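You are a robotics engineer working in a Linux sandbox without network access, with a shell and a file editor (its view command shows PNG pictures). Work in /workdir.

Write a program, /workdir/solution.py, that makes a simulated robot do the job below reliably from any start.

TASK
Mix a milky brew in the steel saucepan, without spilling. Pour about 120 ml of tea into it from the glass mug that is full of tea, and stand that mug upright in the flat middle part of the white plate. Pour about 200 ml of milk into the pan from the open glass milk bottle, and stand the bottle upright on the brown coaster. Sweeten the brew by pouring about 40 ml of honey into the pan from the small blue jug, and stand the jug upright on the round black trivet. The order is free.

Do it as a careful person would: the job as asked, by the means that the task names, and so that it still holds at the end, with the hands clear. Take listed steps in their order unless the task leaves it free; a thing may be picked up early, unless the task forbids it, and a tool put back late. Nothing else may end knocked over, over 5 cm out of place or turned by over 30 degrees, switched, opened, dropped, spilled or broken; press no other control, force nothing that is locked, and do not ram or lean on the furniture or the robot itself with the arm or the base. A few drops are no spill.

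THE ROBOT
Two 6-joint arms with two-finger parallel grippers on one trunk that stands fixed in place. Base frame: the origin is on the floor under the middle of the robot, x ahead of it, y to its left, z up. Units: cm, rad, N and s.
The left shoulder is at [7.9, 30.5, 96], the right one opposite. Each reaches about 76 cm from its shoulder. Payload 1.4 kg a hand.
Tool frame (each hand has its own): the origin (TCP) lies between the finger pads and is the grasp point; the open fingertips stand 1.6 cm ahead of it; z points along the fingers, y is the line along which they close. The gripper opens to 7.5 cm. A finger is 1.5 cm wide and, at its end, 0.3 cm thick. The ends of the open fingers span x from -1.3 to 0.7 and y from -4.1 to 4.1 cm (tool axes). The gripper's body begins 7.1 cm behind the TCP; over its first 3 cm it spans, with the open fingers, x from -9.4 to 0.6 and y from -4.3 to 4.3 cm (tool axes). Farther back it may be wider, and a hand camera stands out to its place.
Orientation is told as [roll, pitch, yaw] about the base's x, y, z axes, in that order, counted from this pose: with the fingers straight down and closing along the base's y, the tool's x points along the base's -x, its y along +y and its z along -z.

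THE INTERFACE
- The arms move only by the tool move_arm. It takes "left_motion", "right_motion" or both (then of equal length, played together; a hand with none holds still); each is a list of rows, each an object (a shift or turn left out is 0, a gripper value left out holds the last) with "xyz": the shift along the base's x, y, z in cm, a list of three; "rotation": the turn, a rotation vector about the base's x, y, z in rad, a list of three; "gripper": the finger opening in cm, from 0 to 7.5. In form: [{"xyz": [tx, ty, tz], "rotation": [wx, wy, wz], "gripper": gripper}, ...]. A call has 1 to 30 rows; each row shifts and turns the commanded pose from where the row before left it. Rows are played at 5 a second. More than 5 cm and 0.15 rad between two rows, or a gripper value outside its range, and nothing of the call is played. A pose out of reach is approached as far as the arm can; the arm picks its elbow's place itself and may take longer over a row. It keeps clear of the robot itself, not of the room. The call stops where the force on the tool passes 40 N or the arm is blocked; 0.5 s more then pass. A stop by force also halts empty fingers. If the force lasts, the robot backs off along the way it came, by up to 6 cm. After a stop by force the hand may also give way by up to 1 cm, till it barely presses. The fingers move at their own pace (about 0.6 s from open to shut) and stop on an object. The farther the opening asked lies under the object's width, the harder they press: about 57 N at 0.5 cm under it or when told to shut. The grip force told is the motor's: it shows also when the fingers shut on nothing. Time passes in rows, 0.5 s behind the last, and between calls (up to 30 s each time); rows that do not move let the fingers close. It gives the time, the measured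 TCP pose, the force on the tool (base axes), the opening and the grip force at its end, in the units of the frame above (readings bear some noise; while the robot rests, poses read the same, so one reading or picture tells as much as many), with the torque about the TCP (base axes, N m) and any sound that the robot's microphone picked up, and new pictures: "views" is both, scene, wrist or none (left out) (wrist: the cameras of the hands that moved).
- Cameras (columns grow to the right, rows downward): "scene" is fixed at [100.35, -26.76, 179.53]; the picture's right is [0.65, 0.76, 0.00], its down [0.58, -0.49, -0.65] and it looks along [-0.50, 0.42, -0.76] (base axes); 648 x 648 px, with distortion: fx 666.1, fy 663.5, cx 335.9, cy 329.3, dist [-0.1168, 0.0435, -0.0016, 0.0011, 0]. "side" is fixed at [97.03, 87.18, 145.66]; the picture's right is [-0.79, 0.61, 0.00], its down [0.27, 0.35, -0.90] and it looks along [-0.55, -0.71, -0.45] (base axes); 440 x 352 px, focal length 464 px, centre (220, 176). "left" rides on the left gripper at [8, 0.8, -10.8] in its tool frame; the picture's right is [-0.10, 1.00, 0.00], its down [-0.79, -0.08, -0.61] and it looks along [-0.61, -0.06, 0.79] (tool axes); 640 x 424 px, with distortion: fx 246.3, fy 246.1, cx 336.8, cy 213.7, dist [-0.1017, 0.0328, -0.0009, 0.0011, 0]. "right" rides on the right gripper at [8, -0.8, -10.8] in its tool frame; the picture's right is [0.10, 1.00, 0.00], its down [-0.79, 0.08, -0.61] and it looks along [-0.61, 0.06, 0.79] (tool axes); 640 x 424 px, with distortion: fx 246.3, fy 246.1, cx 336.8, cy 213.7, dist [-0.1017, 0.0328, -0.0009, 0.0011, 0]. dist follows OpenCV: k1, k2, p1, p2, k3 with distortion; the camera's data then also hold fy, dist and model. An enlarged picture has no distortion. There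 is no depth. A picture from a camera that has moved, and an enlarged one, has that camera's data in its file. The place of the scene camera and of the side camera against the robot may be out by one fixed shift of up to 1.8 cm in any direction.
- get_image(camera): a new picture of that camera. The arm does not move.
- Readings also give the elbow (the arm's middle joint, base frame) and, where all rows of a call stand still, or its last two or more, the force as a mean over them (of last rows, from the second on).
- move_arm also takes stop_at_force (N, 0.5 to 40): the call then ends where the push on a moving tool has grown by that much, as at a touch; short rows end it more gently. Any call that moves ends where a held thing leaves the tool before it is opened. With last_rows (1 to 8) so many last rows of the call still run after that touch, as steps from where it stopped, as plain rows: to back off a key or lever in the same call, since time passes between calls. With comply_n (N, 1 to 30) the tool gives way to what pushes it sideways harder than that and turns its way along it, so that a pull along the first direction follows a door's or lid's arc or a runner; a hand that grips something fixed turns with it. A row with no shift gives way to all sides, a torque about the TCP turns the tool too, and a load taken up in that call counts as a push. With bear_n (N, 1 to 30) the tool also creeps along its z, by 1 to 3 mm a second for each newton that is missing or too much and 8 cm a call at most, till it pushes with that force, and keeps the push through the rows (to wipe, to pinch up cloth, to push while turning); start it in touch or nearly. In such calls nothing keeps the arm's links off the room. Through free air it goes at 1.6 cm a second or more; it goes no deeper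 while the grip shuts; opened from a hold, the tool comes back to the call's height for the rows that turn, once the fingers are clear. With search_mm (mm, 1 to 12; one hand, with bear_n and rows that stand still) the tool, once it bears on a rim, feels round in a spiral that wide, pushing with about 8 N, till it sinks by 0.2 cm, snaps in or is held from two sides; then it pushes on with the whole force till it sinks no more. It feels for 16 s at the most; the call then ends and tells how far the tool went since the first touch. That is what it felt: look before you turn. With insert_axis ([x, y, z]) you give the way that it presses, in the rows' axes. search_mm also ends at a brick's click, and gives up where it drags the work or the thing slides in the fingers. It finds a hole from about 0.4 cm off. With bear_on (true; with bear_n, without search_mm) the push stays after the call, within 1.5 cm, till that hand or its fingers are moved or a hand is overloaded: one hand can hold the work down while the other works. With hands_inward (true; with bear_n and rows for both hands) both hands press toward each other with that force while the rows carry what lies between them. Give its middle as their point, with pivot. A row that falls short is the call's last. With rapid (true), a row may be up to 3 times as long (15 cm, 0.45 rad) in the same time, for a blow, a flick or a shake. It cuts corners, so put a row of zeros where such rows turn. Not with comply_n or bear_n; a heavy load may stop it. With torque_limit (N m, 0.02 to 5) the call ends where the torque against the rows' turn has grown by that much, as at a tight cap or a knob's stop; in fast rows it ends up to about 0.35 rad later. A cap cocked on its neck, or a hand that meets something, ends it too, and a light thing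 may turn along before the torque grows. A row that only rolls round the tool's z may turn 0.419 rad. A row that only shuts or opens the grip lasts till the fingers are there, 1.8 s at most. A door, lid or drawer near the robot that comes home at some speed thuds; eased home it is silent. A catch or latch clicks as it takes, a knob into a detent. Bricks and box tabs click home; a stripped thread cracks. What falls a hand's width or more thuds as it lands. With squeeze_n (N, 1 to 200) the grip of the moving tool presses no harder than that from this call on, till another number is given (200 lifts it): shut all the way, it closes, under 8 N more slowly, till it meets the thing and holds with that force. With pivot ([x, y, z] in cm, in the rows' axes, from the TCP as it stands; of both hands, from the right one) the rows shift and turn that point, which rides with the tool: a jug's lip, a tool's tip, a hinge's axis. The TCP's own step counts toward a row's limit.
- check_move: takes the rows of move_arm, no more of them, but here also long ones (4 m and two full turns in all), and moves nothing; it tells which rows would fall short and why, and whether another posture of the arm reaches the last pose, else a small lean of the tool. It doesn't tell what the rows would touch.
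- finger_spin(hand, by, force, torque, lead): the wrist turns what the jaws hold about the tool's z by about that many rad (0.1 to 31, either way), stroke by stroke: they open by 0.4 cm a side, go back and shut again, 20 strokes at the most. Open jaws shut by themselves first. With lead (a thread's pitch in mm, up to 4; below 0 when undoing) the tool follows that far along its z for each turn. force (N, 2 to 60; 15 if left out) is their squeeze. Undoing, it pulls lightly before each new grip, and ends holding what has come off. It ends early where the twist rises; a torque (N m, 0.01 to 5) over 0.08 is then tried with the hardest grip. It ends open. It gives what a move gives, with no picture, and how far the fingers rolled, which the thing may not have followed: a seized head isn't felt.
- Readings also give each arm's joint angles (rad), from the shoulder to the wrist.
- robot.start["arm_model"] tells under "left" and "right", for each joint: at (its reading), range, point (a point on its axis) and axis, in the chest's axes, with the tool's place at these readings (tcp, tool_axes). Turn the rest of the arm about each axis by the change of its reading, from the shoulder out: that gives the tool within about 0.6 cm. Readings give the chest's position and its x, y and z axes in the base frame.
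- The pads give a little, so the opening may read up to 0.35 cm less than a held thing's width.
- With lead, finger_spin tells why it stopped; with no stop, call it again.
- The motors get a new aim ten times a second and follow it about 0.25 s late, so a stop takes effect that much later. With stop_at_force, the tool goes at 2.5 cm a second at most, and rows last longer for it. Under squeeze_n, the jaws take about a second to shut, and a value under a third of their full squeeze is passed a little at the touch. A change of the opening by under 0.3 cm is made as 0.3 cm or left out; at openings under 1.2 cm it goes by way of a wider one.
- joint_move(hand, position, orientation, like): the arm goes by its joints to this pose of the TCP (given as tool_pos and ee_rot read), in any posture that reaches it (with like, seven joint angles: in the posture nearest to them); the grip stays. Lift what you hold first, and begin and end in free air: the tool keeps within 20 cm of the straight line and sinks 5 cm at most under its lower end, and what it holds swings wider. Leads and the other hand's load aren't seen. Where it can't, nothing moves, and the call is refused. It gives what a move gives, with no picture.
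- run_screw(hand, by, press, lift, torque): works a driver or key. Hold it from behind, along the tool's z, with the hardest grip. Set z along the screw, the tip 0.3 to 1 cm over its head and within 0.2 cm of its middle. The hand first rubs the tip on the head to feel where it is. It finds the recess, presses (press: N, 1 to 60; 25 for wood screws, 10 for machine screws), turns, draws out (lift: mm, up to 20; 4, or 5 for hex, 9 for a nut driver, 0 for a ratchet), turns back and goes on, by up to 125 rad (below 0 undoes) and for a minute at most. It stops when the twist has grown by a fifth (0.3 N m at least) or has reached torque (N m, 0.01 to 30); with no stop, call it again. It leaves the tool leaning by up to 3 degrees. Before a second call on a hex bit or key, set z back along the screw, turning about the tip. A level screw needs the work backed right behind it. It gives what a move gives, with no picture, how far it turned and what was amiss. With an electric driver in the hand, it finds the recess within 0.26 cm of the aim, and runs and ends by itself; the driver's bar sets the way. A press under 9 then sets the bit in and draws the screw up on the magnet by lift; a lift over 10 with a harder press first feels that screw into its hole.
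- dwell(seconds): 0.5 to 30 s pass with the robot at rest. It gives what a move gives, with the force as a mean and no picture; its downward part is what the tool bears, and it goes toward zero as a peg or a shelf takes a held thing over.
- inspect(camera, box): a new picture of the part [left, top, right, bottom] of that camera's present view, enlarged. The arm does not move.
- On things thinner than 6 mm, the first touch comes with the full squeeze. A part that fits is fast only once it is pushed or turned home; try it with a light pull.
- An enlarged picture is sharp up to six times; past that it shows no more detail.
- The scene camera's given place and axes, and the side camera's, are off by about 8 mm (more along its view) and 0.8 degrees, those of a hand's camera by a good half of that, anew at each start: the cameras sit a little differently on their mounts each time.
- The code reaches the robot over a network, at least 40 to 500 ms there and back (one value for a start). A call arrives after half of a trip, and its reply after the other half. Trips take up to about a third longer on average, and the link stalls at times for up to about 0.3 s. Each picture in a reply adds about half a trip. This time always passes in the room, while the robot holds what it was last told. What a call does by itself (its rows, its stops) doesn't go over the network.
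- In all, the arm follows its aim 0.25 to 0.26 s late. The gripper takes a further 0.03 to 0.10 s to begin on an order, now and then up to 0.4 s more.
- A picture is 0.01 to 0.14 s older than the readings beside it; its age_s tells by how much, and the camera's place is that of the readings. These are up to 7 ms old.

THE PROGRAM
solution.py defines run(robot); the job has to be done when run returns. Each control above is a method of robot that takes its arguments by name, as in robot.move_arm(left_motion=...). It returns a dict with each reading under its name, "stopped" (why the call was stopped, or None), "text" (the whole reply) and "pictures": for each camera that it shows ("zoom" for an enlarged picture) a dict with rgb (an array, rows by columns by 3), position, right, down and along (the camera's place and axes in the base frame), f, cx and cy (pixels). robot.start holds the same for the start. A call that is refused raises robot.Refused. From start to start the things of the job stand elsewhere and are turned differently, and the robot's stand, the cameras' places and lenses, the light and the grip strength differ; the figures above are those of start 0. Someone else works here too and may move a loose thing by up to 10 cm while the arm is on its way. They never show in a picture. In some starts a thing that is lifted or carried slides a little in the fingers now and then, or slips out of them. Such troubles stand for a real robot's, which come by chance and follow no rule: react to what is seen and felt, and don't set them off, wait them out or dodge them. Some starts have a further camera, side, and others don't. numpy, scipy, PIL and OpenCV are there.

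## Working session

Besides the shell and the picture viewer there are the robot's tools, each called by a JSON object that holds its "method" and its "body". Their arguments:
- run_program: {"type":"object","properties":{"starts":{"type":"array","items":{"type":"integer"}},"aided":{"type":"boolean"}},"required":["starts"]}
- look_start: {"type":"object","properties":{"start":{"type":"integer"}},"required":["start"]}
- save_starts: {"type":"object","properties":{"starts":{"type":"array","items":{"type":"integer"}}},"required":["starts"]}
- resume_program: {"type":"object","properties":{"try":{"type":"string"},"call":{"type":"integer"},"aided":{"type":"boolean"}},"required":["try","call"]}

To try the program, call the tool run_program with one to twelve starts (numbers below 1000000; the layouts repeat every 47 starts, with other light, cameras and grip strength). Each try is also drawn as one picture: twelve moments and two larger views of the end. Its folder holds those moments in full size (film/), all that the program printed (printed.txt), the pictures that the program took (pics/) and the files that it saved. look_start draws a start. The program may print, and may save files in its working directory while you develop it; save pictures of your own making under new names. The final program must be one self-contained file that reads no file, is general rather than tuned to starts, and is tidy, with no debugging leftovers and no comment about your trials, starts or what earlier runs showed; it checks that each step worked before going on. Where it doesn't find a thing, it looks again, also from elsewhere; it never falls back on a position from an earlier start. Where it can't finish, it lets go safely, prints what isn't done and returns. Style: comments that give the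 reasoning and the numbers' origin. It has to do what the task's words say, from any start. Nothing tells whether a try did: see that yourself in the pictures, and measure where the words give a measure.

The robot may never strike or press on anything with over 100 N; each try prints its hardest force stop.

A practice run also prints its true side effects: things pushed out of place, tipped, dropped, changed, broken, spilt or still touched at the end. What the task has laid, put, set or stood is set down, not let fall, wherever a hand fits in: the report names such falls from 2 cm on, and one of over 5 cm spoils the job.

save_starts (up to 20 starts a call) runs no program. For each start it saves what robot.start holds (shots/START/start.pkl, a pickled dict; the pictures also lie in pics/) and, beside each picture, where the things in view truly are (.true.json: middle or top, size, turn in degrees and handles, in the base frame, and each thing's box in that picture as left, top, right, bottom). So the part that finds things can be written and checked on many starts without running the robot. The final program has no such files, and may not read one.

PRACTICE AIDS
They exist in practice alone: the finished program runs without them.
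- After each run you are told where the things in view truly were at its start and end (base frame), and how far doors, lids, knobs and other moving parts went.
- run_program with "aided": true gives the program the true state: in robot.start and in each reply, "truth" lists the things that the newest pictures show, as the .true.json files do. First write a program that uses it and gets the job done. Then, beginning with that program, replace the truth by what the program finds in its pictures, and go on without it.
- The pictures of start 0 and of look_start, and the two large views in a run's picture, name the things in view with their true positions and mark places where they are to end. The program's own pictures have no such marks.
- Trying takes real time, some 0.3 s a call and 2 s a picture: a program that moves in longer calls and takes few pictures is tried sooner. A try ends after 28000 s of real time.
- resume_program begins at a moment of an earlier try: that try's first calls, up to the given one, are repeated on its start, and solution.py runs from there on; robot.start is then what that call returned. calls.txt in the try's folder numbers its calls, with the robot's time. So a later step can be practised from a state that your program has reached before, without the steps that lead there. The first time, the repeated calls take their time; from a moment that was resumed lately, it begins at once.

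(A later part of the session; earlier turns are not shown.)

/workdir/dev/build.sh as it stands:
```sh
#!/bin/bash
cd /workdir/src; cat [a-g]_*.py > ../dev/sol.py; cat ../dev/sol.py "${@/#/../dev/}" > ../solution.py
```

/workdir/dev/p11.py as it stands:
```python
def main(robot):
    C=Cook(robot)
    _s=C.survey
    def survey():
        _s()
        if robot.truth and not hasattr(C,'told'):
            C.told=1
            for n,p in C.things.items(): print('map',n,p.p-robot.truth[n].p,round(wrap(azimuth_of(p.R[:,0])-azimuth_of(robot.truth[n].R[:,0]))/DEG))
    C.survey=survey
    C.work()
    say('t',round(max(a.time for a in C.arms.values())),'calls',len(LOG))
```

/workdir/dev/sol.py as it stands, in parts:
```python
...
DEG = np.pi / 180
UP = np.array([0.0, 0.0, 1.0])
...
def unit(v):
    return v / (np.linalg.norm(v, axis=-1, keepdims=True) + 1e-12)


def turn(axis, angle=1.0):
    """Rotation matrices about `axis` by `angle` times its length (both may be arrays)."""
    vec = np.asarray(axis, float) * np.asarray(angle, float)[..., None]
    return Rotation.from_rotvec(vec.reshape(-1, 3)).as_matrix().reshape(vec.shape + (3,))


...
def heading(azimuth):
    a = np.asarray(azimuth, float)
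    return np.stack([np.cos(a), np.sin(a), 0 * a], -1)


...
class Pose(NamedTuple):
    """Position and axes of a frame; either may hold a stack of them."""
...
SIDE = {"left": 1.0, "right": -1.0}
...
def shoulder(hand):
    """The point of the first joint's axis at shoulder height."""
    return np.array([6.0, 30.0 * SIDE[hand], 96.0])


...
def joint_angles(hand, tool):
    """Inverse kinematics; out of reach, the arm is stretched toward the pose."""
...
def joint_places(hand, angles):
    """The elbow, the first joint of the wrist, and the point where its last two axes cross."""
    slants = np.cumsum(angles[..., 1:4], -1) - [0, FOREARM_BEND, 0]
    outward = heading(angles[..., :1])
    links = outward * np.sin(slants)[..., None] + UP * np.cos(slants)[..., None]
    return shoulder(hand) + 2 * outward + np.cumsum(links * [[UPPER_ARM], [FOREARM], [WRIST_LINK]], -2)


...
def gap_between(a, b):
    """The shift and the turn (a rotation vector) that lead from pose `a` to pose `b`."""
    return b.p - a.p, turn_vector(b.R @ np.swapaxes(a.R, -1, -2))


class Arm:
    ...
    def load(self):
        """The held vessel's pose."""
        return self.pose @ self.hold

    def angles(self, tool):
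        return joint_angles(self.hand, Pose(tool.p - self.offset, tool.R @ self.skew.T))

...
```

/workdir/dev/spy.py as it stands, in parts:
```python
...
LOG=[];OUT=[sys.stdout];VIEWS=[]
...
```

```bash
cd /workdir/dev; cat > t48.py <<'EOF'
import sys,pickle,glob,numpy as np
from sol import *
np.set_printoptions(precision=2,suppress=True,linewidth=200)
def rd(r,h): return Pose(np.array(r[h+'_tool_pos'],float),Rotation.from_euler("xyz", r[f"{h}_ee_rot"]).as_matrix() @ np.diag([-1.0, 1.0, -1.0]))
rowsout=[]
for run in sorted(glob.glob('/workdir/runs/0[23][0-9]_start*')):
    if int(run.split('/')[-1][:3])<26: continue
    try: LOG,V=pickle.load(open(f'{run}/log.pkl','rb'))
    except Exception: continue
    s=int(run.split('start')[-1])
    st=pickle.load(open(f'/workdir/shots/{s}/start.pkl','rb'))
    cmd={h:rd(st,h) for h in SIDE};prev=dict(cmd);ok={h:True for h in SIDE}
    for i,(k,kw,r) in enumerate(LOG):
        if k!='move_arm': continue
        h='left' if 'left_motion' in kw else 'right'
        rows=kw[h+'_motion'];c=cmd[h];c0=c
        n=len(rows)
        if r['stopped'] and 'row' in r['stopped']: n=int(r['stopped'].split('row ')[1].split()[0])
        for x in rows[:n]:
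            c=Pose(c.p+x.get('xyz',[0,0,0]),turn(np.array(x.get('rotation',[0,0,0]),float))@c.R)
        now=rd(r,h)
        ref=prev[h] if r['stopped'] else now
        d,w=gap_between(ref,c)
        dq=joint_angles(h,c)-joint_angles(h,ref)
        rowsout.append((run.split('/')[-1],i+1,n,len(rows),bool(r['stopped']) and 'blocked' in r['stopped'],np.linalg.norm(d),np.linalg.norm(w)/DEG,dq/DEG,ok[h],np.linalg.norm(c.p-c0.p),np.linalg.norm(gap_between(c0,c)[1])/DEG,joint_angles(h,c),r[h+'_grip_width']))
        cmd[h]=c;prev[h]=now
        if r['stopped'] or 'out of reach' in r['text']: cmd[h]=now;ok[h]=False
pickle.dump(rowsout,open('/tmp/t48.pkl','wb'))
for x in rowsout:
    if x[4]: print(*x[:4],'gap %.1f cm %.1f deg'%x[5:7],x[7],x[8],'moved %.1f %.1f'%x[9:11],x[11],x[12])
free=[x for x in rowsout if not x[4] and x[8]]
print(len(free))
for key in (5,6):
    for x in sorted(free,key=lambda x:-x[key])[:8]: print('  free',*x[:4],'gap %.1f cm %.1f deg'%x[5:7],x[7],'moved %.1f %.1f'%x[9:11])
EOF
export OMP_NUM_THREADS=1; ./build.sh spy.py p11.py; time python3 t48.py
```

```text
027_start1 130 9 9 gap 8.9 cm 26.8 deg [  0.76  -5.97  14.46 -35.3    1.07  -2.91] True moved 3.1 17.0 [ 0.66  0.4   1.63 -0.76  0.07 -0.28] 5.98
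027_start10 239 5 5 gap 7.5 cm 11.2 deg [-0.62 -4.15 -1.06 -6.02 -1.44  0.21] True moved 1.7 2.1 [ 0.63  0.58  0.98  0.26 -0.22 -0.05] 6.94
028_start17 381 6 6 gap 2.6 cm 12.0 deg [  0.24 -14.09  27.63 -24.7   -1.98  -0.88] True moved 2.4 2.5 [ 0.78  0.69  0.81  0.66 -0.74 -0.62] 6.46
030_start18 142 3 3 gap 6.1 cm 11.7 deg [ 0.48 -2.8   0.78 -9.82  0.6  -1.2 ] True moved 0.5 2.0 [-0.08  0.18  1.85 -0.64  0.14 -0.16] 5.98
030_start30 336 16 16 gap 11.3 cm 73.4 deg [ -5.44  -5.03   9.69 -13.31 -45.33  58.21] True moved 11.1 71.9 [ 0.04  0.13  1.58  0.21 -0.22  1.51] 7.02
030_start30 339 4 4 gap 4.5 cm 13.0 deg [ 2.32 -4.36  2.58 -6.13  9.9   3.84] False moved 0.7 1.1 [0.17 0.11 1.53 0.27 0.75 0.54] 7.02
030_start30 345 4 4 gap 3.3 cm 3.5 deg [ 0.05 -3.9   0.25  0.37  0.72  0.27] False moved 0.4 0.3 [0.13 0.15 1.42 0.45 0.58 0.5 ] 7.0
030_start30 350 6 6 gap 5.2 cm 6.2 deg [-0.26 -5.16 -0.73 -0.25  1.02 -0.09] False moved 2.1 2.4 [0.13 0.14 1.42 0.44 0.57 0.49] 7.0
030_start30 419 5 5 gap 3.7 cm 4.0 deg [-0.52 -4.53  0.71 -0.1   0.29  0.06] False moved 1.4 1.4 [0.15 0.16 1.42 0.44 0.58 0.51] 6.95
030_start30 431 16 16 gap 10.7 cm 72.2 deg [ -7.77  -3.21  16.8  -17.37 -54.64  51.77] False moved 11.1 71.8 [ 0.    0.15  1.72  0.11 -0.38  1.39] 6.95
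6816
  free 029_start15 78 8 8 gap 14.5 cm 11.8 deg [  0.07  -0.61 -24.69  13.6    2.2   -0.23] moved 7.9 0.0
  free 027_start8 278 7 8 gap 9.6 cm 10.1 deg [  0.14  -1.49 -13.03   4.62   2.35  -0.01] moved 3.8 0.0
  free 028_start15 297 9 9 gap 9.5 cm 10.6 deg [ -0.07  -2.4  -11.13   3.     1.91  -0.11] moved 4.0 0.0
  free 028_start16 366 6 9 gap 8.7 cm 10.8 deg [-0.12 -2.71 -8.91  1.13  2.02  0.11] moved 3.0 0.0
  free 028_start8 411 4 4 gap 8.3 cm 12.1 deg [ 0.21 -3.86 -2.22 -5.96 -0.55 -0.02] moved 0.6 0.5
  free 030_start42 344 4 4 gap 8.2 cm 13.8 deg [-0.25 -3.95 -2.84 -6.97 -1.77  0.16] moved 0.9 1.3
  free 030_start36 389 4 4 gap 8.1 cm 13.8 deg [ 0.31 -3.86 -2.06 -7.98  2.67 -1.99] moved 1.0 1.3
  free 027_start4 339 4 4 gap 8.1 cm 12.8 deg [-0.22 -3.98 -1.91 -7.7  -3.5   3.46] moved 0.7 1.0
  free 030_start41 114 9 16 gap 6.9 cm 39.5 deg [ -0.08 -16.77  13.63 -23.83  -3.24 -40.07] moved 5.4 38.5
  free 027_start0 58 5 18 gap 3.5 cm 20.2 deg [ -0.19 -11.4    9.46 -14.48  -3.74  18.73] moved 2.4 18.7
  free 028_start14 54 10 10 gap 5.0 cm 14.2 deg [ 4.03 -7.59 -0.64 -1.69 10.42  2.82] moved 4.1 13.1
  free 028_start0 55 10 10 gap 4.8 cm 13.8 deg [ -5.17  -4.61  -5.54   3.38 -12.02  -4.7 ] moved 4.1 12.9
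  free 030_start36 389 4 4 gap 8.1 cm 13.8 deg [ 0.31 -3.86 -2.06 -7.98  2.67 -1.99] moved 1.0 1.3
  free 030_start42 344 4 4 gap 8.2 cm 13.8 deg [-0.25 -3.95 -2.84 -6.97 -1.77  0.16] moved 0.9 1.3
  free 030_start31 353 5 5 gap 7.4 cm 13.7 deg [-0.22 -3.76 -2.44 -7.09  2.65  0.25] moved 1.1 1.6
  free 028_start1 340 7 7 gap 7.6 cm 13.6 deg [ 0.25 -4.49 -0.62 -8.7  -1.33  0.59] moved 2.4 1.0
real	0m7.764s
user	0m6.705s
sys	0m0.799s
```

```bash
cd /workdir/dev; cat > t49.py <<'EOF'
import pickle,numpy as np
np.set_printoptions(precision=2,suppress=True,linewidth=200)
R=pickle.load(open('/tmp/t48.pkl','rb'))
free=[x for x in R if not x[4] and x[8] and x[2]==x[3] and x[12]>4.8 and x[5]<9]
for j in range(6):
    print('joint',j,[(x[0][:11],x[1],round(x[7][j],1)) for x in sorted(free,key=lambda x:-abs(x[7][j]))[:7]])
for run,a,b in [('030_start18',126,143),('030_start30',325,340),('027_start10',233,240)]:
    for x in R:
        if x[0]==run and a<=x[1]<=b: print(*x[:5],'gap %.1f cm %.1f deg'%x[5:7],x[7],x[8],'moved %.1f %.1f'%x[9:11],x[11])
EOF
python3 t49.py; python3 - <<'EOF'
import pickle
L,V=pickle.load(open('/workdir/runs/030_start30/log.pkl','rb'))
print(L[332][2]['text']);print(L[335][2]['text'])
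EOF
```

```text
joint 0 [('028_start0', 63, np.float64(1.2)), ('026_start0', 59, np.float64(1.1)), ('028_start15', 305, np.float64(1.0)), ('027_start0', 170, np.float64(1.0)), ('028_start16', 91, np.float64(-1.0)), ('026_start4', 3875, np.float64(0.9)), ('030_start32', 233, np.float64(0.9))]
joint 1 [('026_start4', 73, np.float64(6.3)), ('030_start30', 138, np.float64(-5.4)), ('028_start8', 291, np.float64(-5.2)), ('030_start41', 305, np.float64(4.7)), ('028_start8', 292, np.float64(-4.6)), ('028_start1', 340, np.float64(-4.5)), ('028_start17', 292, np.float64(-4.4))]
joint 2 [('026_start1', 156, np.float64(-11.3)), ('027_start4', 189, np.float64(-9.4)), ('030_start41', 305, np.float64(-8.9)), ('030_start18', 362, np.float64(-8.7)), ('030_start18', 360, np.float64(-8.5)), ('026_start0', 61, np.float64(-8.0)), ('030_start18', 300, np.float64(-7.7))]
joint 3 [('028_start1', 340, np.float64(-8.7)), ('028_start8', 292, np.float64(-8.4)), ('028_start8', 291, np.float64(-8.4)), ('027_start4', 338, np.float64(-8.3)), ('030_start31', 360, np.float64(-8.3)), ('030_start31', 361, np.float64(-8.0)), ('030_start36', 389, np.float64(-8.0))]
joint 4 [('028_start8', 310, np.float64(-6.4)), ('028_start8', 318, np.float64(-6.2)), ('028_start8', 308, np.float64(-6.2)), ('028_start8', 307, np.float64(-6.1)), ('028_start8', 306, np.float64(-6.0)), ('028_start8', 319, np.float64(-6.0)), ('027_start10', 348, np.float64(6.0))]
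joint 5 [('026_start4', 73, np.float64(-7.6)), ('027_start4', 338, np.float64(3.6)), ('027_start4', 339, np.float64(3.5)), ('028_start19', 79, np.float64(-3.3)), ('028_start1', 401, np.float64(3.2)), ('028_start17', 358, np.float64(3.2)), ('027_start4', 347, np.float64(3.2))]
030_start18 126 4 4 False gap 4.8 cm 8.4 deg [ 0.04 -2.69 -0.45 -5.2  -0.59 -0.56] True moved 0.5 0.6 [-0.18  0.36  1.26  0.28  0.03 -0.09]
030_start18 129 7 7 False gap 4.7 cm 8.0 deg [ 0.17 -2.12 -1.24 -4.56  0.41  0.44] True moved 3.1 0.9 [-0.11  0.37  1.26  0.28  0.1  -0.05]
030_start18 130 5 5 False gap 5.2 cm 8.8 deg [ 0.13 -2.5  -0.78 -5.52  0.16 -0.47] True moved 0.5 10.6 [-0.1   0.26  1.56 -0.1   0.13 -0.09]
030_start18 131 4 4 False gap 5.0 cm 8.4 deg [ 0.21 -2.57 -0.57 -5.34  0.27 -0.65] True moved 0.5 0.3 [-0.1   0.25  1.57 -0.1   0.13 -0.09]
030_start18 132 3 3 False gap 5.4 cm 9.1 deg [ 0.14 -2.51 -0.8  -5.83  0.23 -0.56] True moved 0.2 2.1 [-0.1   0.23  1.61 -0.16  0.13 -0.1 ]
030_start18 134 3 3 False gap 5.6 cm 9.4 deg [ 0.19 -2.48 -0.83 -6.12  0.24 -0.46] True moved 0.5 7.8 [-0.09  0.21  1.76 -0.42  0.14 -0.12]
030_start18 136 3 3 False gap 5.5 cm 9.5 deg [ 0.25 -2.3  -0.76 -6.48  0.53 -0.44] True moved 0.5 2.1 [-0.09  0.2   1.79 -0.48  0.14 -0.13]
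030_start18 138 3 3 False gap 5.6 cm 9.7 deg [ 0.36 -2.46 -0.5  -6.78  0.51 -0.54] True moved 0.5 2.1 [-0.09  0.19  1.81 -0.53  0.14 -0.14]
030_start18 140 3 3 False gap 5.7 cm 9.7 deg [ 0.4  -2.57 -0.45 -6.78  0.55 -0.68] True moved 0.5 2.0 [-0.09  0.19  1.83 -0.58  0.14 -0.15]
030_start18 142 3 3 True gap 6.1 cm 11.7 deg [ 0.48 -2.8   0.78 -9.82  0.6  -1.2 ] True moved 0.5 2.0 [-0.08  0.18  1.85 -0.64  0.14 -0.16]
030_start18 143 7 7 False gap 0.6 cm 0.4 deg [-0.4   1.08 -2.    0.91 -0.79 -0.04] False moved 2.3 15.3 [-0.11  0.36  1.42  0.18  0.09 -0.07]
030_start30 325 8 8 False gap 5.9 cm 11.0 deg [ 0.02 -2.08 -2.44 -6.33  2.42 -0.16] True moved 7.9 0.1 [0.62 0.46 0.96 0.56 0.64 0.55]
030_start30 328 20 20 False gap 6.8 cm 12.8 deg [-0.08 -3.51 -1.44 -7.82  2.05 -0.36] True moved 26.0 25.3 [0.16 0.17 1.37 0.33 0.62 0.5 ]
030_start30 330 4 4 False gap 6.9 cm 12.7 deg [-0.12 -3.67 -1.49 -7.59  2.19 -0.38] True moved 0.7 1.2 [0.15 0.15 1.38 0.31 0.62 0.49]
030_start30 333 5 5 False gap 6.6 cm 12.2 deg [-0.13 -3.19 -1.83 -7.19  1.74 -0.36] True moved 1.1 1.1 [0.13 0.16 1.38 0.32 0.6  0.49]
030_start30 336 16 16 True gap 11.3 cm 73.4 deg [ -5.44  -5.03   9.69 -13.31 -45.33  58.21] True moved 11.1 71.9 [ 0.04  0.13  1.58  0.21 -0.22  1.51]
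030_start30 337 18 18 False gap 3.3 cm 14.1 deg [ 2.56 -3.29  3.56 -6.91 12.07  4.92] False moved 13.4 70.5 [0.18 0.15 1.59 0.21 0.81 0.57]
030_start30 338 6 6 False gap 3.8 cm 13.6 deg [ 2.48 -4.    3.48 -6.89 11.06  4.29] False moved 2.7 2.6 [0.18 0.12 1.54 0.25 0.77 0.55]
030_start30 339 4 4 True gap 4.5 cm 13.0 deg [ 2.32 -4.36  2.58 -6.13  9.9   3.84] False moved 0.7 1.1 [0.17 0.11 1.53 0.27 0.75 0.54]
027_start10 233 11 11 False gap 4.1 cm 7.2 deg [ 0.24 -1.27 -1.4  -4.62  1.42 -1.11] True moved 3.6 42.7 [ 0.74  0.71  0.72  0.55  0.24 -0.66]
027_start10 234 4 4 False gap 4.2 cm 7.6 deg [ 0.26 -1.04 -1.72 -4.87  1.51 -1.26] True moved 0.4 0.4 [ 0.74  0.72  0.72  0.54  0.25 -0.67]
027_start10 236 15 15 False gap 4.0 cm 7.0 deg [ 0.26 -1.85 -0.53 -4.77  2.2  -1.3 ] True moved 1.7 18.7 [ 0.8   0.72  0.83  0.45  0.46 -0.92]
027_start10 237 6 6 False gap 5.3 cm 8.2 deg [-0.14 -2.46 -1.68 -4.09  0.61 -0.35] True moved 1.8 33.3 [ 0.7   0.7   0.74  0.53  0.08 -0.46]
027_start10 238 8 8 False gap 5.8 cm 9.1 deg [-0.33 -2.92 -1.11 -5.09 -0.87  0.1 ] True moved 2.6 28.3 [ 0.64  0.61  0.98  0.28 -0.21 -0.05]
027_start10 239 5 5 True gap 7.5 cm 11.2 deg [-0.62 -4.15 -1.06 -6.02 -1.44  0.21] True moved 1.7 2.1 [ 0.63  0.58  0.98  0.26 -0.22 -0.05]
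time_s: 543.1
left_tool_pos: [56.82, 29.49, 111.91]
left_ee_rot: [0.415, -1.108, -0.96]
left_contact_force: [3.0, 1.6, -6.9]
left_torque: [0.05, -0.09, -0.06]
left_grip_width: 7.02
left_grasp_force: 58.3
left_joint angles: [-0.134, 0.216, 0.0, 1.415, 0.447, 0.998, -0.492]
left_elbow: [13.6, 31.0, 121.78]
right_tool_pos: [11.35, -49.27, 100.76]
right_ee_rot: [-0.009, 0.016, -1.389]
right_contact_force: [-0.1, 0.1, 1.3]
right_torque: [-0.01, -0.02, 0.0]
right_grip_width: 7.5
right_grasp_force: 0.1
right_joint angles: [-1.311, -0.089, 0.0, 1.803, 1.443, 1.578, 0.079]
right_elbow: [5.89, -29.71, 122.3]
left joints allow a turn about the tool's z of: [1.571, -2.443]
chest position: [0.0, -0.0, 96.0]
chest axes: [[1.0, 0.0, -0.0001], [0.0, 1.0, -0.0001], [0.0001, 0.0001, 1.0]]
time_s: 549.6
left_tool_pos: [55.31, 39.2, 104.91]
left_ee_rot: [0.843, 0.026, -1.328]
left_contact_force: [-0.1, 1.2, -2.5]
left_torque: [0.09, -0.09, 0.01]
left_grip_width: 7.02
left_grasp_force: 57.7
left_joint angles: [-0.044, 0.22, 0.0, 1.628, 0.463, 1.737, -1.456]
left_elbow: [13.71, 30.31, 121.81]
right_tool_pos: [11.35, -49.27, 100.76]
right_ee_rot: [-0.009, 0.016, -1.389]
right_contact_force: [0.2, -0.8, 0.3]
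right_torque: [0.02, 0.01, 0.0]
right_grip_width: 7.5
right_grasp_force: 0.0
right_joint angles: [-1.311, -0.089, 0.0, 1.803, 1.443, 1.578, 0.079]
right_elbow: [5.89, -29.71, 122.3]
left joints allow a turn about the tool's z of: [0.524, -3.491]
chest position: [0.0, -0.0, 96.0]
chest axes: [[1.0, 0.0, -0.0001], [0.0, 1.0, -0.0001], [0.0001, 0.0001, 1.0]]
stops so far: 1
stopped in row 16 (left hand): the arm was blocked; the commanded pose is now the measured one
```

```bash
cd /workdir/dev; cat > t50.py <<'EOF'
import sys,pickle,glob,numpy as np
from sol import *
np.set_printoptions(precision=2,suppress=True,linewidth=200)
def rd(r,h): return Pose(np.array(r[h+'_tool_pos'],float),Rotation.from_euler("xyz", r[f"{h}_ee_rot"]).as_matrix() @ np.diag([-1.0, 1.0, -1.0]))
def torques(h,r):
    tool=rd(r,h);angles=joint_angles(h,tool)
    elbow, wrist, cross = np.moveaxis(joint_places(h, angles), -2, 0)
    across, first = heading(angles[..., 0] + np.pi / 2), shoulder(h) + 2 * heading(angles[..., 0])
    axes = np.stack([0 * across + UP, across, across, across, np.cross(across, unit(cross - wrist)), tool.R[..., 2]], -2)
    lev=tool.p-np.stack([first, first, elbow, wrist, cross, cross])
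    return (axes*(np.cross(lev,r[h+'_contact_force'])+100*np.array(r[h+'_torque']))).sum(1)
R={(x[0],x[1]):x for x in pickle.load(open('/tmp/t48.pkl','rb'))}
for run,a,b in [('030_start18',126,146),('030_start30',322,352),('030_start30',414,440),('027_start10',235,241),('028_start1',336,342),('030_start36',386,390)]:
    LOG,V=pickle.load(open(f'/workdir/runs/{run}/log.pkl','rb'))
    st=pickle.load(open(f'/workdir/shots/{run.split("start")[1]}/start.pkl','rb'))
    print(run,st['left_tool_pos'],st['left_ee_rot'],st['right_tool_pos'],st['right_ee_rot'])
    for i in range(a-1,b):
        k,kw,r=LOG[i]
        if k!='move_arm': continue
        h='left' if 'left_motion' in kw else 'right';x=R[run,i+1]
        print(i+1,x[3],'B' if x[4] else ' ','extra %.1f'%(r['time_s']-LOG[i-1][2]['time_s']-0.2*x[3]-0.5),LOG[i-1][0][:4],'tau',torques(h,r).round(),'gap',x[7].round(1),'%.1f cm'%x[5])
EOF
python3 t50.py
```

```text
030_start18 [30.8, 30.25, 88.59] [0.007, -0.011, 0.0] [30.75, -30.0, 88.46] [-0.007, -0.007, 0.009]Traceback (most recent call last):
  File "/workdir/dev/t50.py", line 21, in <module>
    print(i+1,x[3],'B' if x[4] else ' ','extra %.1f'%(r['time_s']-LOG[i-1][2]['time_s']-0.2*x[3]-0.5),LOG[i-1][0][:4],'tau',torques(h,r).round(),'gap',x[7].round(1),'%.1f cm'%x[5])
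                                                                  ~~~~~~~~~~~^^^^^^^^^^
KeyError: 'time_s'
```

```bash
cd /workdir/dev; sed -i "s/r\['time_s'\]-LOG\[i-1\]\[2\]\['time_s'\]/r['time_s']-LOG[i-1][2].get('time_s',np.nan)/" t50.py; python3 t50.py
```

```text
030_start18 [30.8, 30.25, 88.59] [0.007, -0.011, 0.0] [30.75, -30.0, 88.46] [-0.007, -0.007, 0.009]
126 4   extra nan insp tau [  8. 172.  -4. -59.  -8.  12.] gap [ 0.  -2.7 -0.4 -5.2 -0.6 -0.6] 4.8 cm
129 7   extra nan insp tau [-31. 209.  30. -38.  -2.  -5.] gap [ 0.2 -2.1 -1.2 -4.6  0.4  0.4] 4.7 cm
130 5   extra 0.5 move tau [-11. 195.   9. -23. -11.   4.] gap [ 0.1 -2.5 -0.8 -5.5  0.2 -0.5] 5.2 cm
131 4   extra 0.5 move tau [ -4. 186.  19. -15. -13.   3.] gap [ 0.2 -2.6 -0.6 -5.3  0.3 -0.6] 5.0 cm
132 3   extra 0.4 move tau [-103.  236.   70.   16.   16.   -4.] gap [ 0.1 -2.5 -0.8 -5.8  0.2 -0.6] 5.4 cm
134 3   extra nan get_ tau [-22. 205.  70.  35.  -5.   6.] gap [ 0.2 -2.5 -0.8 -6.1  0.2 -0.5] 5.6 cm
136 3   extra nan get_ tau [-13. 198.  60.  37.  -9.   7.] gap [ 0.3 -2.3 -0.8 -6.5  0.5 -0.4] 5.5 cm
138 3   extra nan get_ tau [-29. 200.  64.  42.  -1.   3.] gap [ 0.4 -2.5 -0.5 -6.8  0.5 -0.5] 5.6 cm
140 3   extra nan get_ tau [-31. 222.  53.  41.  -1.   3.] gap [ 0.4 -2.6 -0.5 -6.8  0.6 -0.7] 5.7 cm
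142 3 B extra nan get_ tau [ 7. 49. 11. 12. -5. -3.] gap [ 0.5 -2.8  0.8 -9.8  0.6 -1.2] 6.1 cm
143 7   extra 0.5 move tau [ 18. 377. 567. 334.  -1.   1.] gap [-0.4  1.1 -2.   0.9 -0.8 -0. ] 0.6 cm
144 4   extra 0.5 move tau [  7. 278. 356. 204.   0.   1.] gap [-0.5  0.8 -1.9  0.7 -0.8 -0. ] 0.7 cm
146 6   extra nan get_ tau [-30. 185.   7. -47.  -0.  -2.] gap [-0.2 -0.6 -0.6  1.2 -0.3 -0.2] 0.7 cm
030_start30 [29.46, 37.63, 88.47] [-0.004, -0.011, -0.012] [30.67, -29.98, 88.41] [-0.007, -0.005, 0.008]
322 9   extra 0.2 move tau [ 12. 554. 422. 153. -52.   2.] gap [ 0.  -3.8 -2.6 -6.   2.2 -0.2] 7.6 cm
325 8   extra nan get_ tau [-165.  579.  683.  423.   30.  -41.] gap [ 0.  -2.1 -2.4 -6.3  2.4 -0.2] 5.9 cm
328 20   extra nan get_ tau [112. 269.  39. -68. -79.  28.] gap [-0.1 -3.5 -1.4 -7.8  2.  -0.4] 6.8 cm
330 4   extra nan get_ tau [ 69. 331. 115. -29. -74.  26.] gap [-0.1 -3.7 -1.5 -7.6  2.2 -0.4] 6.9 cm
333 5   extra nan insp tau [ 74. 374. 253.  67. -59.  18.] gap [-0.1 -3.2 -1.8 -7.2  1.7 -0.4] 6.6 cm
336 16 B extra nan get_ tau [ 59. 109.  96.  33. -14.  -4.] gap [ -5.4  -5.    9.7 -13.3 -45.3  58.2] 11.3 cm
337 18   extra 0.2 move tau [ 63. 314. 151.  15. -68.  19.] gap [ 2.6 -3.3  3.6 -6.9 12.1  4.9] 3.3 cm
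338 6   extra 0.2 move tau [  3. 529. 413. 139. -52.  14.] gap [ 2.5 -4.   3.5 -6.9 11.1  4.3] 3.8 cm
339 4 B extra 0.7 move tau [ 16. 230. 173.  50. -27.   8.] gap [ 2.3 -4.4  2.6 -6.1  9.9  3.8] 4.5 cm
341 7   extra nan get_ tau [ -7. 471. 475. 220. -33.  -6.] gap [ 0.  -2.5 -0.5  0.   0.7  0.6] 2.5 cm
344 5   extra nan insp tau [ 53. 459. 371. 136. -62.  11.] gap [ 0.  -3.3  0.1  0.2  0.6  0.5] 2.9 cm
345 4 B extra 0.7 move tau [ 19. 254. 174.  33. -31.  16.] gap [ 0.1 -3.9  0.2  0.4  0.7  0.3] 3.3 cm
347 7   extra nan get_ tau [-29. 476. 381. 137. -37.   2.] gap [-0.2 -3.4  0.  -0.3  0.4  0.1] 3.1 cm
350 6 B extra nan insp tau [ -3. 246. 182.  48. -20.  10.] gap [-0.3 -5.2 -0.7 -0.2  1.  -0.1] 5.2 cm
352 5   extra nan get_ tau [-48. 411. 495. 263. -11. -11.] gap [-0.1 -0.2 -0.6  0.9 -0.1 -0.1] 0.4 cm
030_start30 [29.46, 37.63, 88.47] [-0.004, -0.011, -0.012] [30.67, -29.98, 88.41] [-0.007, -0.005, 0.008]
414 8   extra nan get_ tau [-222.  599.  713.  454.   53.  -53.] gap [ 0.5 -0.3 -1.8  1.9 -0.7  1. ] 1.2 cm
417 20   extra nan get_ tau [110. 296.  95. -30. -78.  23.] gap [-0.3 -3.1  0.8 -0.2 -0.2  0.3] 2.3 cm
419 5 B extra nan get_ tau [  6. 203. 149.  31. -18.  15.] gap [-0.5 -4.5  0.7 -0.1  0.3  0.1] 3.7 cm
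421 7   extra nan get_ tau [ 35. 321.  62. -66. -68.  25.] gap [ 0.2 -3.4  0.4 -0.4  1.   0.2] 3.0 cm
424 5   extra nan insp tau [ 18. 512. 394. 135. -56.   8.] gap [ 0.2 -3.8  0.4 -0.1  1.3  0.3] 3.3 cm
425 4   extra 0.2 move tau [-11. 457. 384. 147. -39.   2.] gap [ 0.1 -3.8  0.5  0.   0.7  0.5] 3.1 cm
428 6   extra nan insp tau [ 47. 244. 175.  55. -36.   6.] gap [-0.2 -2.3  1.2 -0.4 -0.4 -0.2] 1.4 cm
431 16 B extra nan get_ tau [-29. 109.  91.  30.  18.  -8.] gap [ -7.8  -3.2  16.8 -17.4 -54.6  51.8] 10.7 cm
432 18   extra 0.1 move tau [ 111.  328.   48.  -74. -102.   42.] gap [ 2.4 -3.1  3.3 -6.8 11.4  4.5] 3.2 cm
433 6   extra 0.2 move tau [ 38. 504. 431. 164. -54.  13.] gap [ 2.4 -3.8  3.1 -6.8 10.6  3.7] 3.9 cm
434 4   extra 0.2 move tau [ 27. 450. 409. 165. -42.  10.] gap [ 2.3 -4.   3.1 -6.5 10.5  3.8] 4.0 cm
436 18   extra nan get_ tau [115. 404. 504. 258. -12.  12.] gap [  1.7  -9.7  15.5 -18.5   7.1   1.7] 2.0 cm
439 5   extra nan insp tau [ 84. 390. 464. 249.  -2.  11.] gap [  1.6 -11.3  18.4 -19.6   6.3   2.1] 1.8 cm
027_start10 [30.59, 29.96, 88.52] [0.007, -0.001, -0.01] [30.69, -30.25, 88.46] [-0.007, -0.006, 0.0]
236 15   extra nan get_ tau [  90.   85. -108. -149.  -91.   -7.] gap [ 0.3 -1.9 -0.5 -4.8  2.2 -1.3] 4.0 cm
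237 6   extra 0.2 move tau [-40. 522. 550. 371.  15.  22.] gap [-0.1 -2.5 -1.7 -4.1  0.6 -0.4] 5.3 cm
238 8   extra 0.1 move tau [  7. 221.  53. -32.  16.  -7.] gap [-0.3 -2.9 -1.1 -5.1 -0.9  0.1] 5.8 cm
239 5 B extra 0.6 move tau [  4. 135. 104.  41.   1.  -6.] gap [-0.6 -4.1 -1.1 -6.  -1.4  0.2] 7.5 cm
241 5   extra nan get_ tau [ 17. 243. 230. 124.  -1.   4.] gap [ 0.  -1.2 -0.7 -1.7  0.   0.1] 2.4 cm
028_start1 [30.62, 29.82, 88.51] [-0.005, -0.004, -0.01] [30.71, -30.22, 88.43] [-0.005, -0.007, 0.0]
337 4   extra nan insp tau [-67. 163.   7. -69.  56. -13.] gap [-0.3 -2.5 -2.  -7.4 -2.3 -0.2] 6.4 cm
340 7   extra nan insp tau [-108.  352.  137.  -24.   74.  -28.] gap [ 0.3 -4.5 -0.6 -8.7 -1.3  0.6] 7.6 cm
030_start36 [30.57, 30.04, 88.46] [-0.007, -0.002, 0.0] [30.7, -29.94, 88.44] [-0.003, -0.005, 0.011]
388 16   extra nan get_ tau [ 13. 385. 178.  19. -61.  13.] gap [ 0.3 -3.5 -2.1 -7.7  2.5 -1.8] 7.7 cm
389 4   extra 0.1 move tau [  82.  315.  -10. -112.  -92.  -20.] gap [ 0.3 -3.9 -2.1 -8.   2.7 -2. ] 8.1 cm
390 4   extra 0.1 move tau [ 41. 314.  54. -57. -69.  -5.] gap [ 0.3 -3.5 -2.2 -7.6  2.8 -1.8] 7.8 cm
```

```bash
cd /workdir/dev; cat > t51.py <<'EOF'
import pickle,numpy as np,collections
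np.set_printoptions(precision=1,suppress=True,linewidth=200)
R=pickle.load(open('/tmp/t48.pkl','rb'))
G=collections.defaultdict(list)
logs={}
for x in R:
    if x[0] not in logs: logs[x[0]]=pickle.load(open(f'/workdir/runs/{x[0]}/log.pkl','rb'))[0]
    k,kw,r=logs[x[0]][x[1]-1]
    h='left' if 'left_motion' in kw else 'right'
    G[x[0],h].append(x)
for (run,h),X in G.items():
    if run[:3] not in('029','030') and not any(x[4] for x in X): continue
    ok=[x for x in X if x[8] and x[2]==x[3] and not x[4]]
    un=[x for x in ok if x[12]>7.3 and x[9]>3];ld=[x for x in ok if 5.5<x[12]<7.3]
    if len(un)<5 or len(ld)<5: continue
    dq=np.array([x[7] for x in un]);dl=np.array([x[7] for x in ld])
    print(run,h[0],'B' if any(x[4] for x in X) else ' ','unloaded mid',np.median(dq,0),'spread',(np.percentile(dq,90,0)-np.percentile(dq,10,0))/2,'loaded min',dl.min(0)[1:4],'%.1f cm %.1f deg'%(max(x[5] for x in ld),max(x[6] for x in ld)))
EOF
python3 t51.py
```

```text
027_start1 r B unloaded mid [ 0.   0.1 -0.3 -0.2 -0.1 -0.1] spread [0.3 0.5 0.6 0.4 0.2 0.3] loaded min [-3.2 -2.4 -6.6] 6.2 cm 9.8 deg
027_start10 r B unloaded mid [ 0.1 -0.1 -0.4 -0.   0.   0. ] spread [0.3 0.6 0.5 0.5 0.4 0.3] loaded min [-3.3 -3.3 -5.7] 6.7 cm 10.0 deg
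028_start17 r B unloaded mid [-0.1  0.2 -0.3 -0.1  0.  -0. ] spread [0.3 0.5 0.7 0.6 0.4 0.5] loaded min [-3.9 -3.6 -7.5] 6.9 cm 11.7 deg
029_start1 l   unloaded mid [ 0.2  0.3 -0.2  0.2  0.   0. ] spread [0.3 0.3 0.5 0.6 0.4 0.4] loaded min [-4.  -3.7 -7.1] 7.0 cm 12.6 deg
029_start1 r   unloaded mid [ 0.1  0.1 -0.2 -0.2 -0.  -0.1] spread [0.3 0.5 0.6 0.5 0.2 0.3] loaded min [-2.5 -2.2 -5.8] 5.0 cm 9.3 deg
029_start12 l   unloaded mid [ 0.1  0.  -0.4 -0.  -0.1 -0.2] spread [0.2 0.5 0.5 0.4 0.4 0.3] loaded min [-3.9 -5.4 -7.7] 6.8 cm 12.7 deg
029_start12 r   unloaded mid [-0.1 -0.  -0.2  0.1 -0.  -0. ] spread [0.3 0.4 0.4 0.4 0.2 0.2] loaded min [-3.  -1.9 -6.2] 5.7 cm 9.7 deg
029_start14 l   unloaded mid [ 0.1  0.3 -0.4  0.1  0.1  0.1] spread [0.3 0.5 0.4 0.5 0.3 0.4] loaded min [-4.3 -2.2 -6.8] 7.2 cm 12.2 deg
029_start15 r   unloaded mid [ 0.1  0.4 -0.6  0.2  0.1  0.1] spread [0.4 0.7 0.9 0.4 0.2 0.3] loaded min [-2.4 -2.6 -4. ] 5.1 cm 7.1 deg
029_start16 l   unloaded mid [-0.1  0.4 -0.2  0.1 -0.1 -0.1] spread [0.4 0.5 0.4 0.6 0.5 0.2] loaded min [-3.7 -3.3 -6.8] 7.2 cm 12.3 deg
029_start16 r   unloaded mid [-0.2 -0.  -0.2 -0.3 -0.1  0. ] spread [0.3 0.5 0.5 0.4 0.2 0.2] loaded min [-2.7 -2.3 -6. ] 5.1 cm 9.3 deg
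029_start20 l   unloaded mid [-0.   0.4 -0.4  0.1  0.   0. ] spread [0.3 0.5 0.6 0.4 0.3 0.4] loaded min [-3.7 -3.7 -7.1] 6.7 cm 12.5 deg
029_start20 r   unloaded mid [-0.1  0.2 -0.5  0.2  0.1  0.1] spread [0.3 0.4 0.4 0.3 0.3 0.2] loaded min [-2.2 -1.8 -3.9] 4.5 cm 7.3 deg
029_start21 l   unloaded mid [-0.1  0.2 -0.2  0.2 -0.  -0.1] spread [0.3 0.6 0.8 0.7 0.5 0.4] loaded min [-3.2 -3.7 -6.6] 6.1 cm 11.4 deg
029_start21 r   unloaded mid [-0.   0.3 -0.4  0.1 -0.1 -0.1] spread [0.3 0.5 0.4 0.2 0.2 0.2] loaded min [-2.7 -2.4 -5.7] 5.3 cm 9.5 deg
029_start22 l   unloaded mid [-0.   0.4 -0.2 -0.3 -0.2 -0.1] spread [0.3 0.5 0.4 0.5 0.4 0.5] loaded min [-3.9 -3.1 -7.6] 7.0 cm 12.7 deg
029_start22 r   unloaded mid [-0.2  0.3 -0.4 -0.  -0.1 -0.2] spread [0.3 0.5 0.3 0.4 0.2 0.2] loaded min [-2.6 -2.2 -4.8] 5.5 cm 8.2 deg
029_start23 l   unloaded mid [-0.1  0.4 -0.2 -0.1 -0.1  0. ] spread [0.4 0.4 0.5 0.5 0.5 0.4] loaded min [-3.5 -3.1 -6.6] 6.8 cm 12.0 deg
029_start23 r   unloaded mid [-0.2 -0.1 -0.4 -0.  -0.1 -0.1] spread [0.4 0.4 0.4 0.2 0.2 0.2] loaded min [-2.5 -1.6 -2. ] 2.8 cm 4.9 deg
029_start24 l   unloaded mid [-0.3  0.4 -0.4 -0.2 -0.2 -0.3] spread [0.3 0.3 0.2 0.4 0.4 0.3] loaded min [-3.4 -3.  -6.7] 6.7 cm 12.0 deg
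029_start27 l   unloaded mid [ 0.2  0.3 -0.4 -0.2  0.1 -0.1] spread [0.3 0.6 0.5 0.2 0.4 0.4] loaded min [-3.6 -2.5 -8. ] 6.6 cm 12.6 deg
029_start8 l   unloaded mid [0.2 0.  0.  0.1 0.1 0.1] spread [0.3 0.3 0.3 0.4 0.4 0.2] loaded min [-1.7 -2.3 -4.7] 4.1 cm 7.4 deg
029_start8 r   unloaded mid [ 0.  -0.3 -0.7 -0.4  0.  -0. ] spread [0.3 1.3 0.7 2.  1.  0.5] loaded min [-4.3 -3.  -7.5] 7.3 cm 12.7 deg
030_start18 l B unloaded mid [-0.   0.3 -0.5 -0.1 -0.2 -0.2] spread [0.4 0.6 0.5 0.5 0.3 0.2] loaded min [-2.7 -2.2 -6.8] 5.7 cm 9.7 deg
030_start18 r   unloaded mid [ 0.2  0.4 -0.7  0.4  0.2 -0.1] spread [0.3 1.4 3.3 2.1 0.2 0.5] loaded min [-2.6 -3.9 -4.4] 5.8 cm 8.0 deg
030_start28 r   unloaded mid [ 0.   0.1 -0.2 -0.   0.   0.2] spread [0.3 0.5 0.7 0.5 0.4 0.3] loaded min [-3.4 -7.1 -7.2] 7.1 cm 12.2 deg
030_start30 l B unloaded mid [-0.   0.2 -0.3 -0.2 -0.  -0.1] spread [0.3 0.6 0.6 0.5 0.4 0.4] loaded min [-5.4 -5.1 -7.8] 7.6 cm 12.8 deg
030_start30 r   unloaded mid [-0.   0.2 -0.4  0.2  0.   0.2] spread [0.2 0.4 0.5 0.4 0.3 0.3] loaded min [-2.5 -1.9 -5.4] 5.7 cm 8.0 deg
030_start31 l   unloaded mid [ 0.1  0.2 -0.3 -0.1  0.  -0. ] spread [0.3 0.7 0.6 0.7 0.5 0.4] loaded min [-3.8 -4.  -8.3] 7.6 cm 13.7 deg
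030_start31 r   unloaded mid [-0.1  0.1 -0.3  0.1 -0.  -0.1] spread [0.3 0.6 0.5 0.5 0.3 0.3] loaded min [-2.6 -2.  -4.9] 5.8 cm 7.8 deg
030_start32 l   unloaded mid [-0.1  0.3 -0.4  0.1 -0.1 -0.2] spread [0.4 0.6 0.7 0.5 0.6 0.5] loaded min [-3.8 -3.1 -7.5] 7.8 cm 13.1 deg
030_start32 r   unloaded mid [-0.  -0.1  0.1  0.1 -0.  -0. ] spread [0.3 0.7 0.7 0.7 0.4 0.4] loaded min [-3.  -2.  -6.2] 4.7 cm 8.6 deg
030_start33 l   unloaded mid [-0.1  0.1 -0.2 -0.1 -0.1 -0.1] spread [0.4 0.4 0.7 0.5 0.5 0.3] loaded min [-2.3 -3.3 -6.4] 5.3 cm 9.3 deg
030_start33 r   unloaded mid [-0.2  0.2 -0.4  0.1 -0.1 -0.1] spread [0.3 0.7 0.6 0.5 0.4 0.3] loaded min [-2.9 -2.5 -4.4] 5.1 cm 7.5 deg
030_start36 l   unloaded mid [ 0.   0.2 -0.4  0.1 -0.   0.1] spread [0.3 0.5 0.6 0.5 0.4 0.3] loaded min [-3.9 -3.4 -8. ] 8.1 cm 13.8 deg
030_start36 r   unloaded mid [-0.   0.3 -0.2  0.2 -0.1 -0.2] spread [0.4 0.5 0.6 0.4 0.4 0.2] loaded min [-2.4 -2.6 -5.9] 4.7 cm 8.0 deg
030_start38 l   unloaded mid [ 0.1  0.2 -0.3 -0.2  0.1 -0. ] spread [0.3 0.5 0.5 0.6 0.5 0.5] loaded min [-4.  -3.  -6.7] 7.3 cm 12.6 deg
030_start38 r   unloaded mid [ 0.   0.3 -0.4 -0.   0.  -0.1] spread [0.3 0.5 0.6 0.5 0.5 0.4] loaded min [-2.5 -4.1 -6. ] 5.4 cm 8.2 deg
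030_start39 l   unloaded mid [ 0.1  0.3 -0.2  0.   0.  -0.1] spread [0.4 0.4 0.6 0.4 0.3 0.3] loaded min [-3.  -4.7 -6.5] 6.0 cm 9.8 deg
030_start39 r   unloaded mid [-0.   0.2 -0.3 -0.1 -0.1 -0.1] spread [0.3 0.5 0.7 0.6 0.4 0.4] loaded min [-3.6 -5.8 -7.3] 7.3 cm 12.8 deg
030_start40 l   unloaded mid [ 0.   0.1 -0.3  0.2  0.   0.1] spread [0.3 0.7 0.5 0.4 0.3 0.2] loaded min [-3.1 -4.4 -6.7] 5.3 cm 9.6 deg
030_start40 r   unloaded mid [-0.2  0.1 -0.1  0.2 -0.1  0.1] spread [0.3 0.7 0.5 0.5 0.3 0.3] loaded min [-2.3 -2.2 -4.6] 5.4 cm 7.8 deg
030_start41 r   unloaded mid [-0.1  0.2 -0.3 -0.  -0.   0. ] spread [0.4 0.7 0.7 0.8 0.7 0.4] loaded min [-2.3 -8.9 -4.6] 5.2 cm 7.8 deg
030_start42 l   unloaded mid [ 0.   0.3 -0.5  0.1 -0.1  0. ] spread [0.3 0.6 0.5 0.5 0.4 0.3] loaded min [-4.1 -4.3 -7.4] 8.2 cm 13.8 deg
030_start42 r   unloaded mid [ 0.1  0.2 -0.2  0.1 -0.1 -0.1] spread [0.3 0.5 0.6 0.5 0.4 0.3] loaded min [-3.4 -3.2 -6.1] 6.7 cm 10.6 deg
```

```bash
cd /workdir/dev; python3 - <<'EOF'
import pickle,numpy as np
np.set_printoptions(precision=2,suppress=True,linewidth=200)
R=pickle.load(open('/tmp/t48.pkl','rb'))
L=pickle.load(open('/workdir/runs/030_start30/log.pkl','rb'))[0]
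for x in R:
    if x[0]=='030_start30' and (130<=x[1]<=142 or 322<=x[1]<=352):
        r=L[x[1]-1][2];h='left' if 'left_motion' in L[x[1]-1][1] else 'right'
        print(x[1],h[0],x[3],'B' if x[4] else ' ','cmd',x[11],'q',np.array(r[h+'_joint angles']),x[12],np.array(r[h+'_tool_pos']),np.array(r[h+'_elbow']))
EOF
cat /workdir/runs/030_start30/printed.txt | tail -20; ls /workdir/runs/030_start30/film
```

```text
132 l 3   cmd [-0.04 -0.04  2.1  -0.76 -0.13 -0.09] q [ 0.04 -0.    0.    2.13 -0.69  1.69  0.09] 5.98 [ 56.26  29.7  113.65] [  7.9  29.9 122.4]
133 l 6   cmd [-0.03  0.06  1.8  -0.12 -0.12 -0.11] q [ 0.04  0.07  0.    1.83 -0.06  1.7   0.11] 5.98 [ 56.92  29.79 109.57] [  9.8   29.89 122.3 ]
135 l 9   cmd [-0.03  0.71  0.39  1.22 -0.11 -0.12] q [0.04 0.68 0.   0.46 1.22 1.68 0.12] 5.98 [ 58.32  29.45 112.01] [ 24.59  29.37 116.5 ]
136 l 5   cmd [-0.03  0.76  0.34  1.29 -0.11 -0.12] q [0.03 0.73 0.   0.42 1.29 1.68 0.12] 5.98 [ 57.84  29.6  109.9 ] [ 25.71  29.39 115.6 ]
137 l 4   cmd [-0.03  0.76  0.34  1.29 -0.11 -0.12] q [0.03 0.77 0.   0.4  1.3  1.68 0.12] 5.98 [ 58.    29.61 108.81] [ 26.31  29.41 115.  ]
138 l 5   cmd [-0.03  0.74  0.34  1.28 -0.11 -0.12] q [0.03 0.82 0.   0.27 1.38 1.68 0.12] 5.98 [ 57.72  29.63 109.24] [ 27.29  29.3  114.03]
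140 l 6   cmd [-0.03  0.77  0.34  1.33 -0.11 -0.12] q [0.03 0.79 0.   0.4  1.35 1.68 0.12] 5.98 [ 57.41  29.47 106.93] [ 26.79  29.32 114.5 ]
322 l 9   cmd [0.62 0.41 1.36 0.21 0.64 0.55] q [-0.62  0.47  0.    1.4   0.32  0.96 -0.55] 7.02 [ 55.3   56.01 101.67] [ 17.39  38.2  119.52]
325 l 8   cmd [0.62 0.46 0.96 0.56 0.64 0.55] q [-0.62  0.5   0.    1.    0.67  0.97 -0.56] 7.02 [ 55.05  55.91 111.2 ] [ 17.8   38.51 119.21]
328 l 20   cmd [0.16 0.17 1.37 0.33 0.62 0.5 ] q [-0.16  0.23  0.    1.4   0.47  0.98 -0.5 ] 7.02 [ 56.82  30.47 111.69] [ 13.89  31.22 121.72]
330 l 4   cmd [0.15 0.15 1.38 0.31 0.62 0.49] q [-0.16  0.22  0.    1.41  0.45  0.98 -0.5 ] 7.02 [ 56.82  30.46 112.23] [ 13.59  31.19 121.8 ]
333 l 5   cmd [0.13 0.16 1.38 0.32 0.6  0.49] q [-0.13  0.22  0.    1.42  0.45  1.   -0.49] 7.02 [ 56.82  29.49 111.91] [ 13.6   31.   121.78]
336 l 16 B cmd [ 0.04  0.13  1.58  0.21 -0.22  1.51] q [-0.04  0.22  0.    1.63  0.46  1.74 -1.46] 7.02 [ 55.31  39.2  104.91] [ 13.71  30.31 121.81]
337 l 18   cmd [0.18 0.15 1.59 0.21 0.81 0.57] q [-0.13  0.21  0.    1.53  0.33  0.97 -0.48] 7.02 [ 56.85  29.02 109.66] [ 13.29  31.01 121.79]
338 l 6   cmd [0.18 0.12 1.54 0.25 0.77 0.55] q [-0.13  0.19  0.    1.48  0.37  0.99 -0.47] 7.02 [ 56.58  29.32 111.76] [ 12.8   30.9  121.92]
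339 l 4 B cmd [0.17 0.11 1.53 0.27 0.75 0.54] q [-0.13  0.22  0.    1.49  0.51  1.04 -0.47] 7.02 [ 55.08  29.72 107.75] [ 13.6  31.  121.8]
341 l 7   cmd [0.13 0.18 1.44 0.44 0.56 0.5 ] q [-0.13  0.22  0.    1.45  0.44  1.02 -0.49] 7.0 [ 56.73  29.66 110.65] [ 13.6  31.  121.8]
344 l 5   cmd [0.13 0.16 1.42 0.44 0.58 0.5 ] q [-0.13  0.22  0.    1.42  0.44  1.   -0.49] 7.0 [ 56.89  29.45 112.04] [ 13.6  31.  121.8]
345 l 4 B cmd [0.13 0.15 1.42 0.45 0.58 0.5 ] q [-0.13  0.25  0.    1.44  0.55  1.03 -0.48] 7.0 [ 55.39  29.65 107.64] [ 14.41  31.09 121.61]
347 l 7   cmd [0.13 0.17 1.44 0.43 0.56 0.49] q [-0.13  0.23  0.    1.44  0.44  1.02 -0.49] 7.0 [ 56.98  29.78 110.31] [ 14.   31.1 121.7]
350 l 6 B cmd [0.13 0.14 1.42 0.44 0.57 0.49] q [-0.13  0.24  0.    1.45  0.55  1.04 -0.48] 7.0 [ 55.25  29.75 107.69] [ 14.08  31.12 121.68]
352 l 5   cmd [0.13 0.25 1.3  0.68 0.53 0.48] q [-0.13  0.26  0.    1.31  0.66  1.04 -0.48] 7.0 [ 55.19  29.79 110.56] [ 14.6   31.07 121.49]
jug top 85.2; mug 199 -> 127 bias 4.7; Trouble: stopped in row 4 (left hand): the arm was blocked; the commanded pose is now the measured 
Trouble: stopped in row 4 (left hand): the arm was blocked; the commanded pose is now the measured 
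Trouble: stopped in row 6 (left hand): the arm was blocked; the commanded pose is now the measured 
Trouble: stopped in row 5 (left hand): the arm was blocked; the commanded pose is now the measured 
Trouble: stopped in row 16 (left hand): the arm was blocked; the commanded pose is now the measured
bottle 340 -> 207 bias -2.2; t 807 calls 488
00_0s.png
01_70s.png
02_138s.png
03_223s.png
04_334s.png
05_395s.png
06_471s.png
07_568s.png
08_653s.png
09_685s.png
10_771s.png
11_808s.png
```

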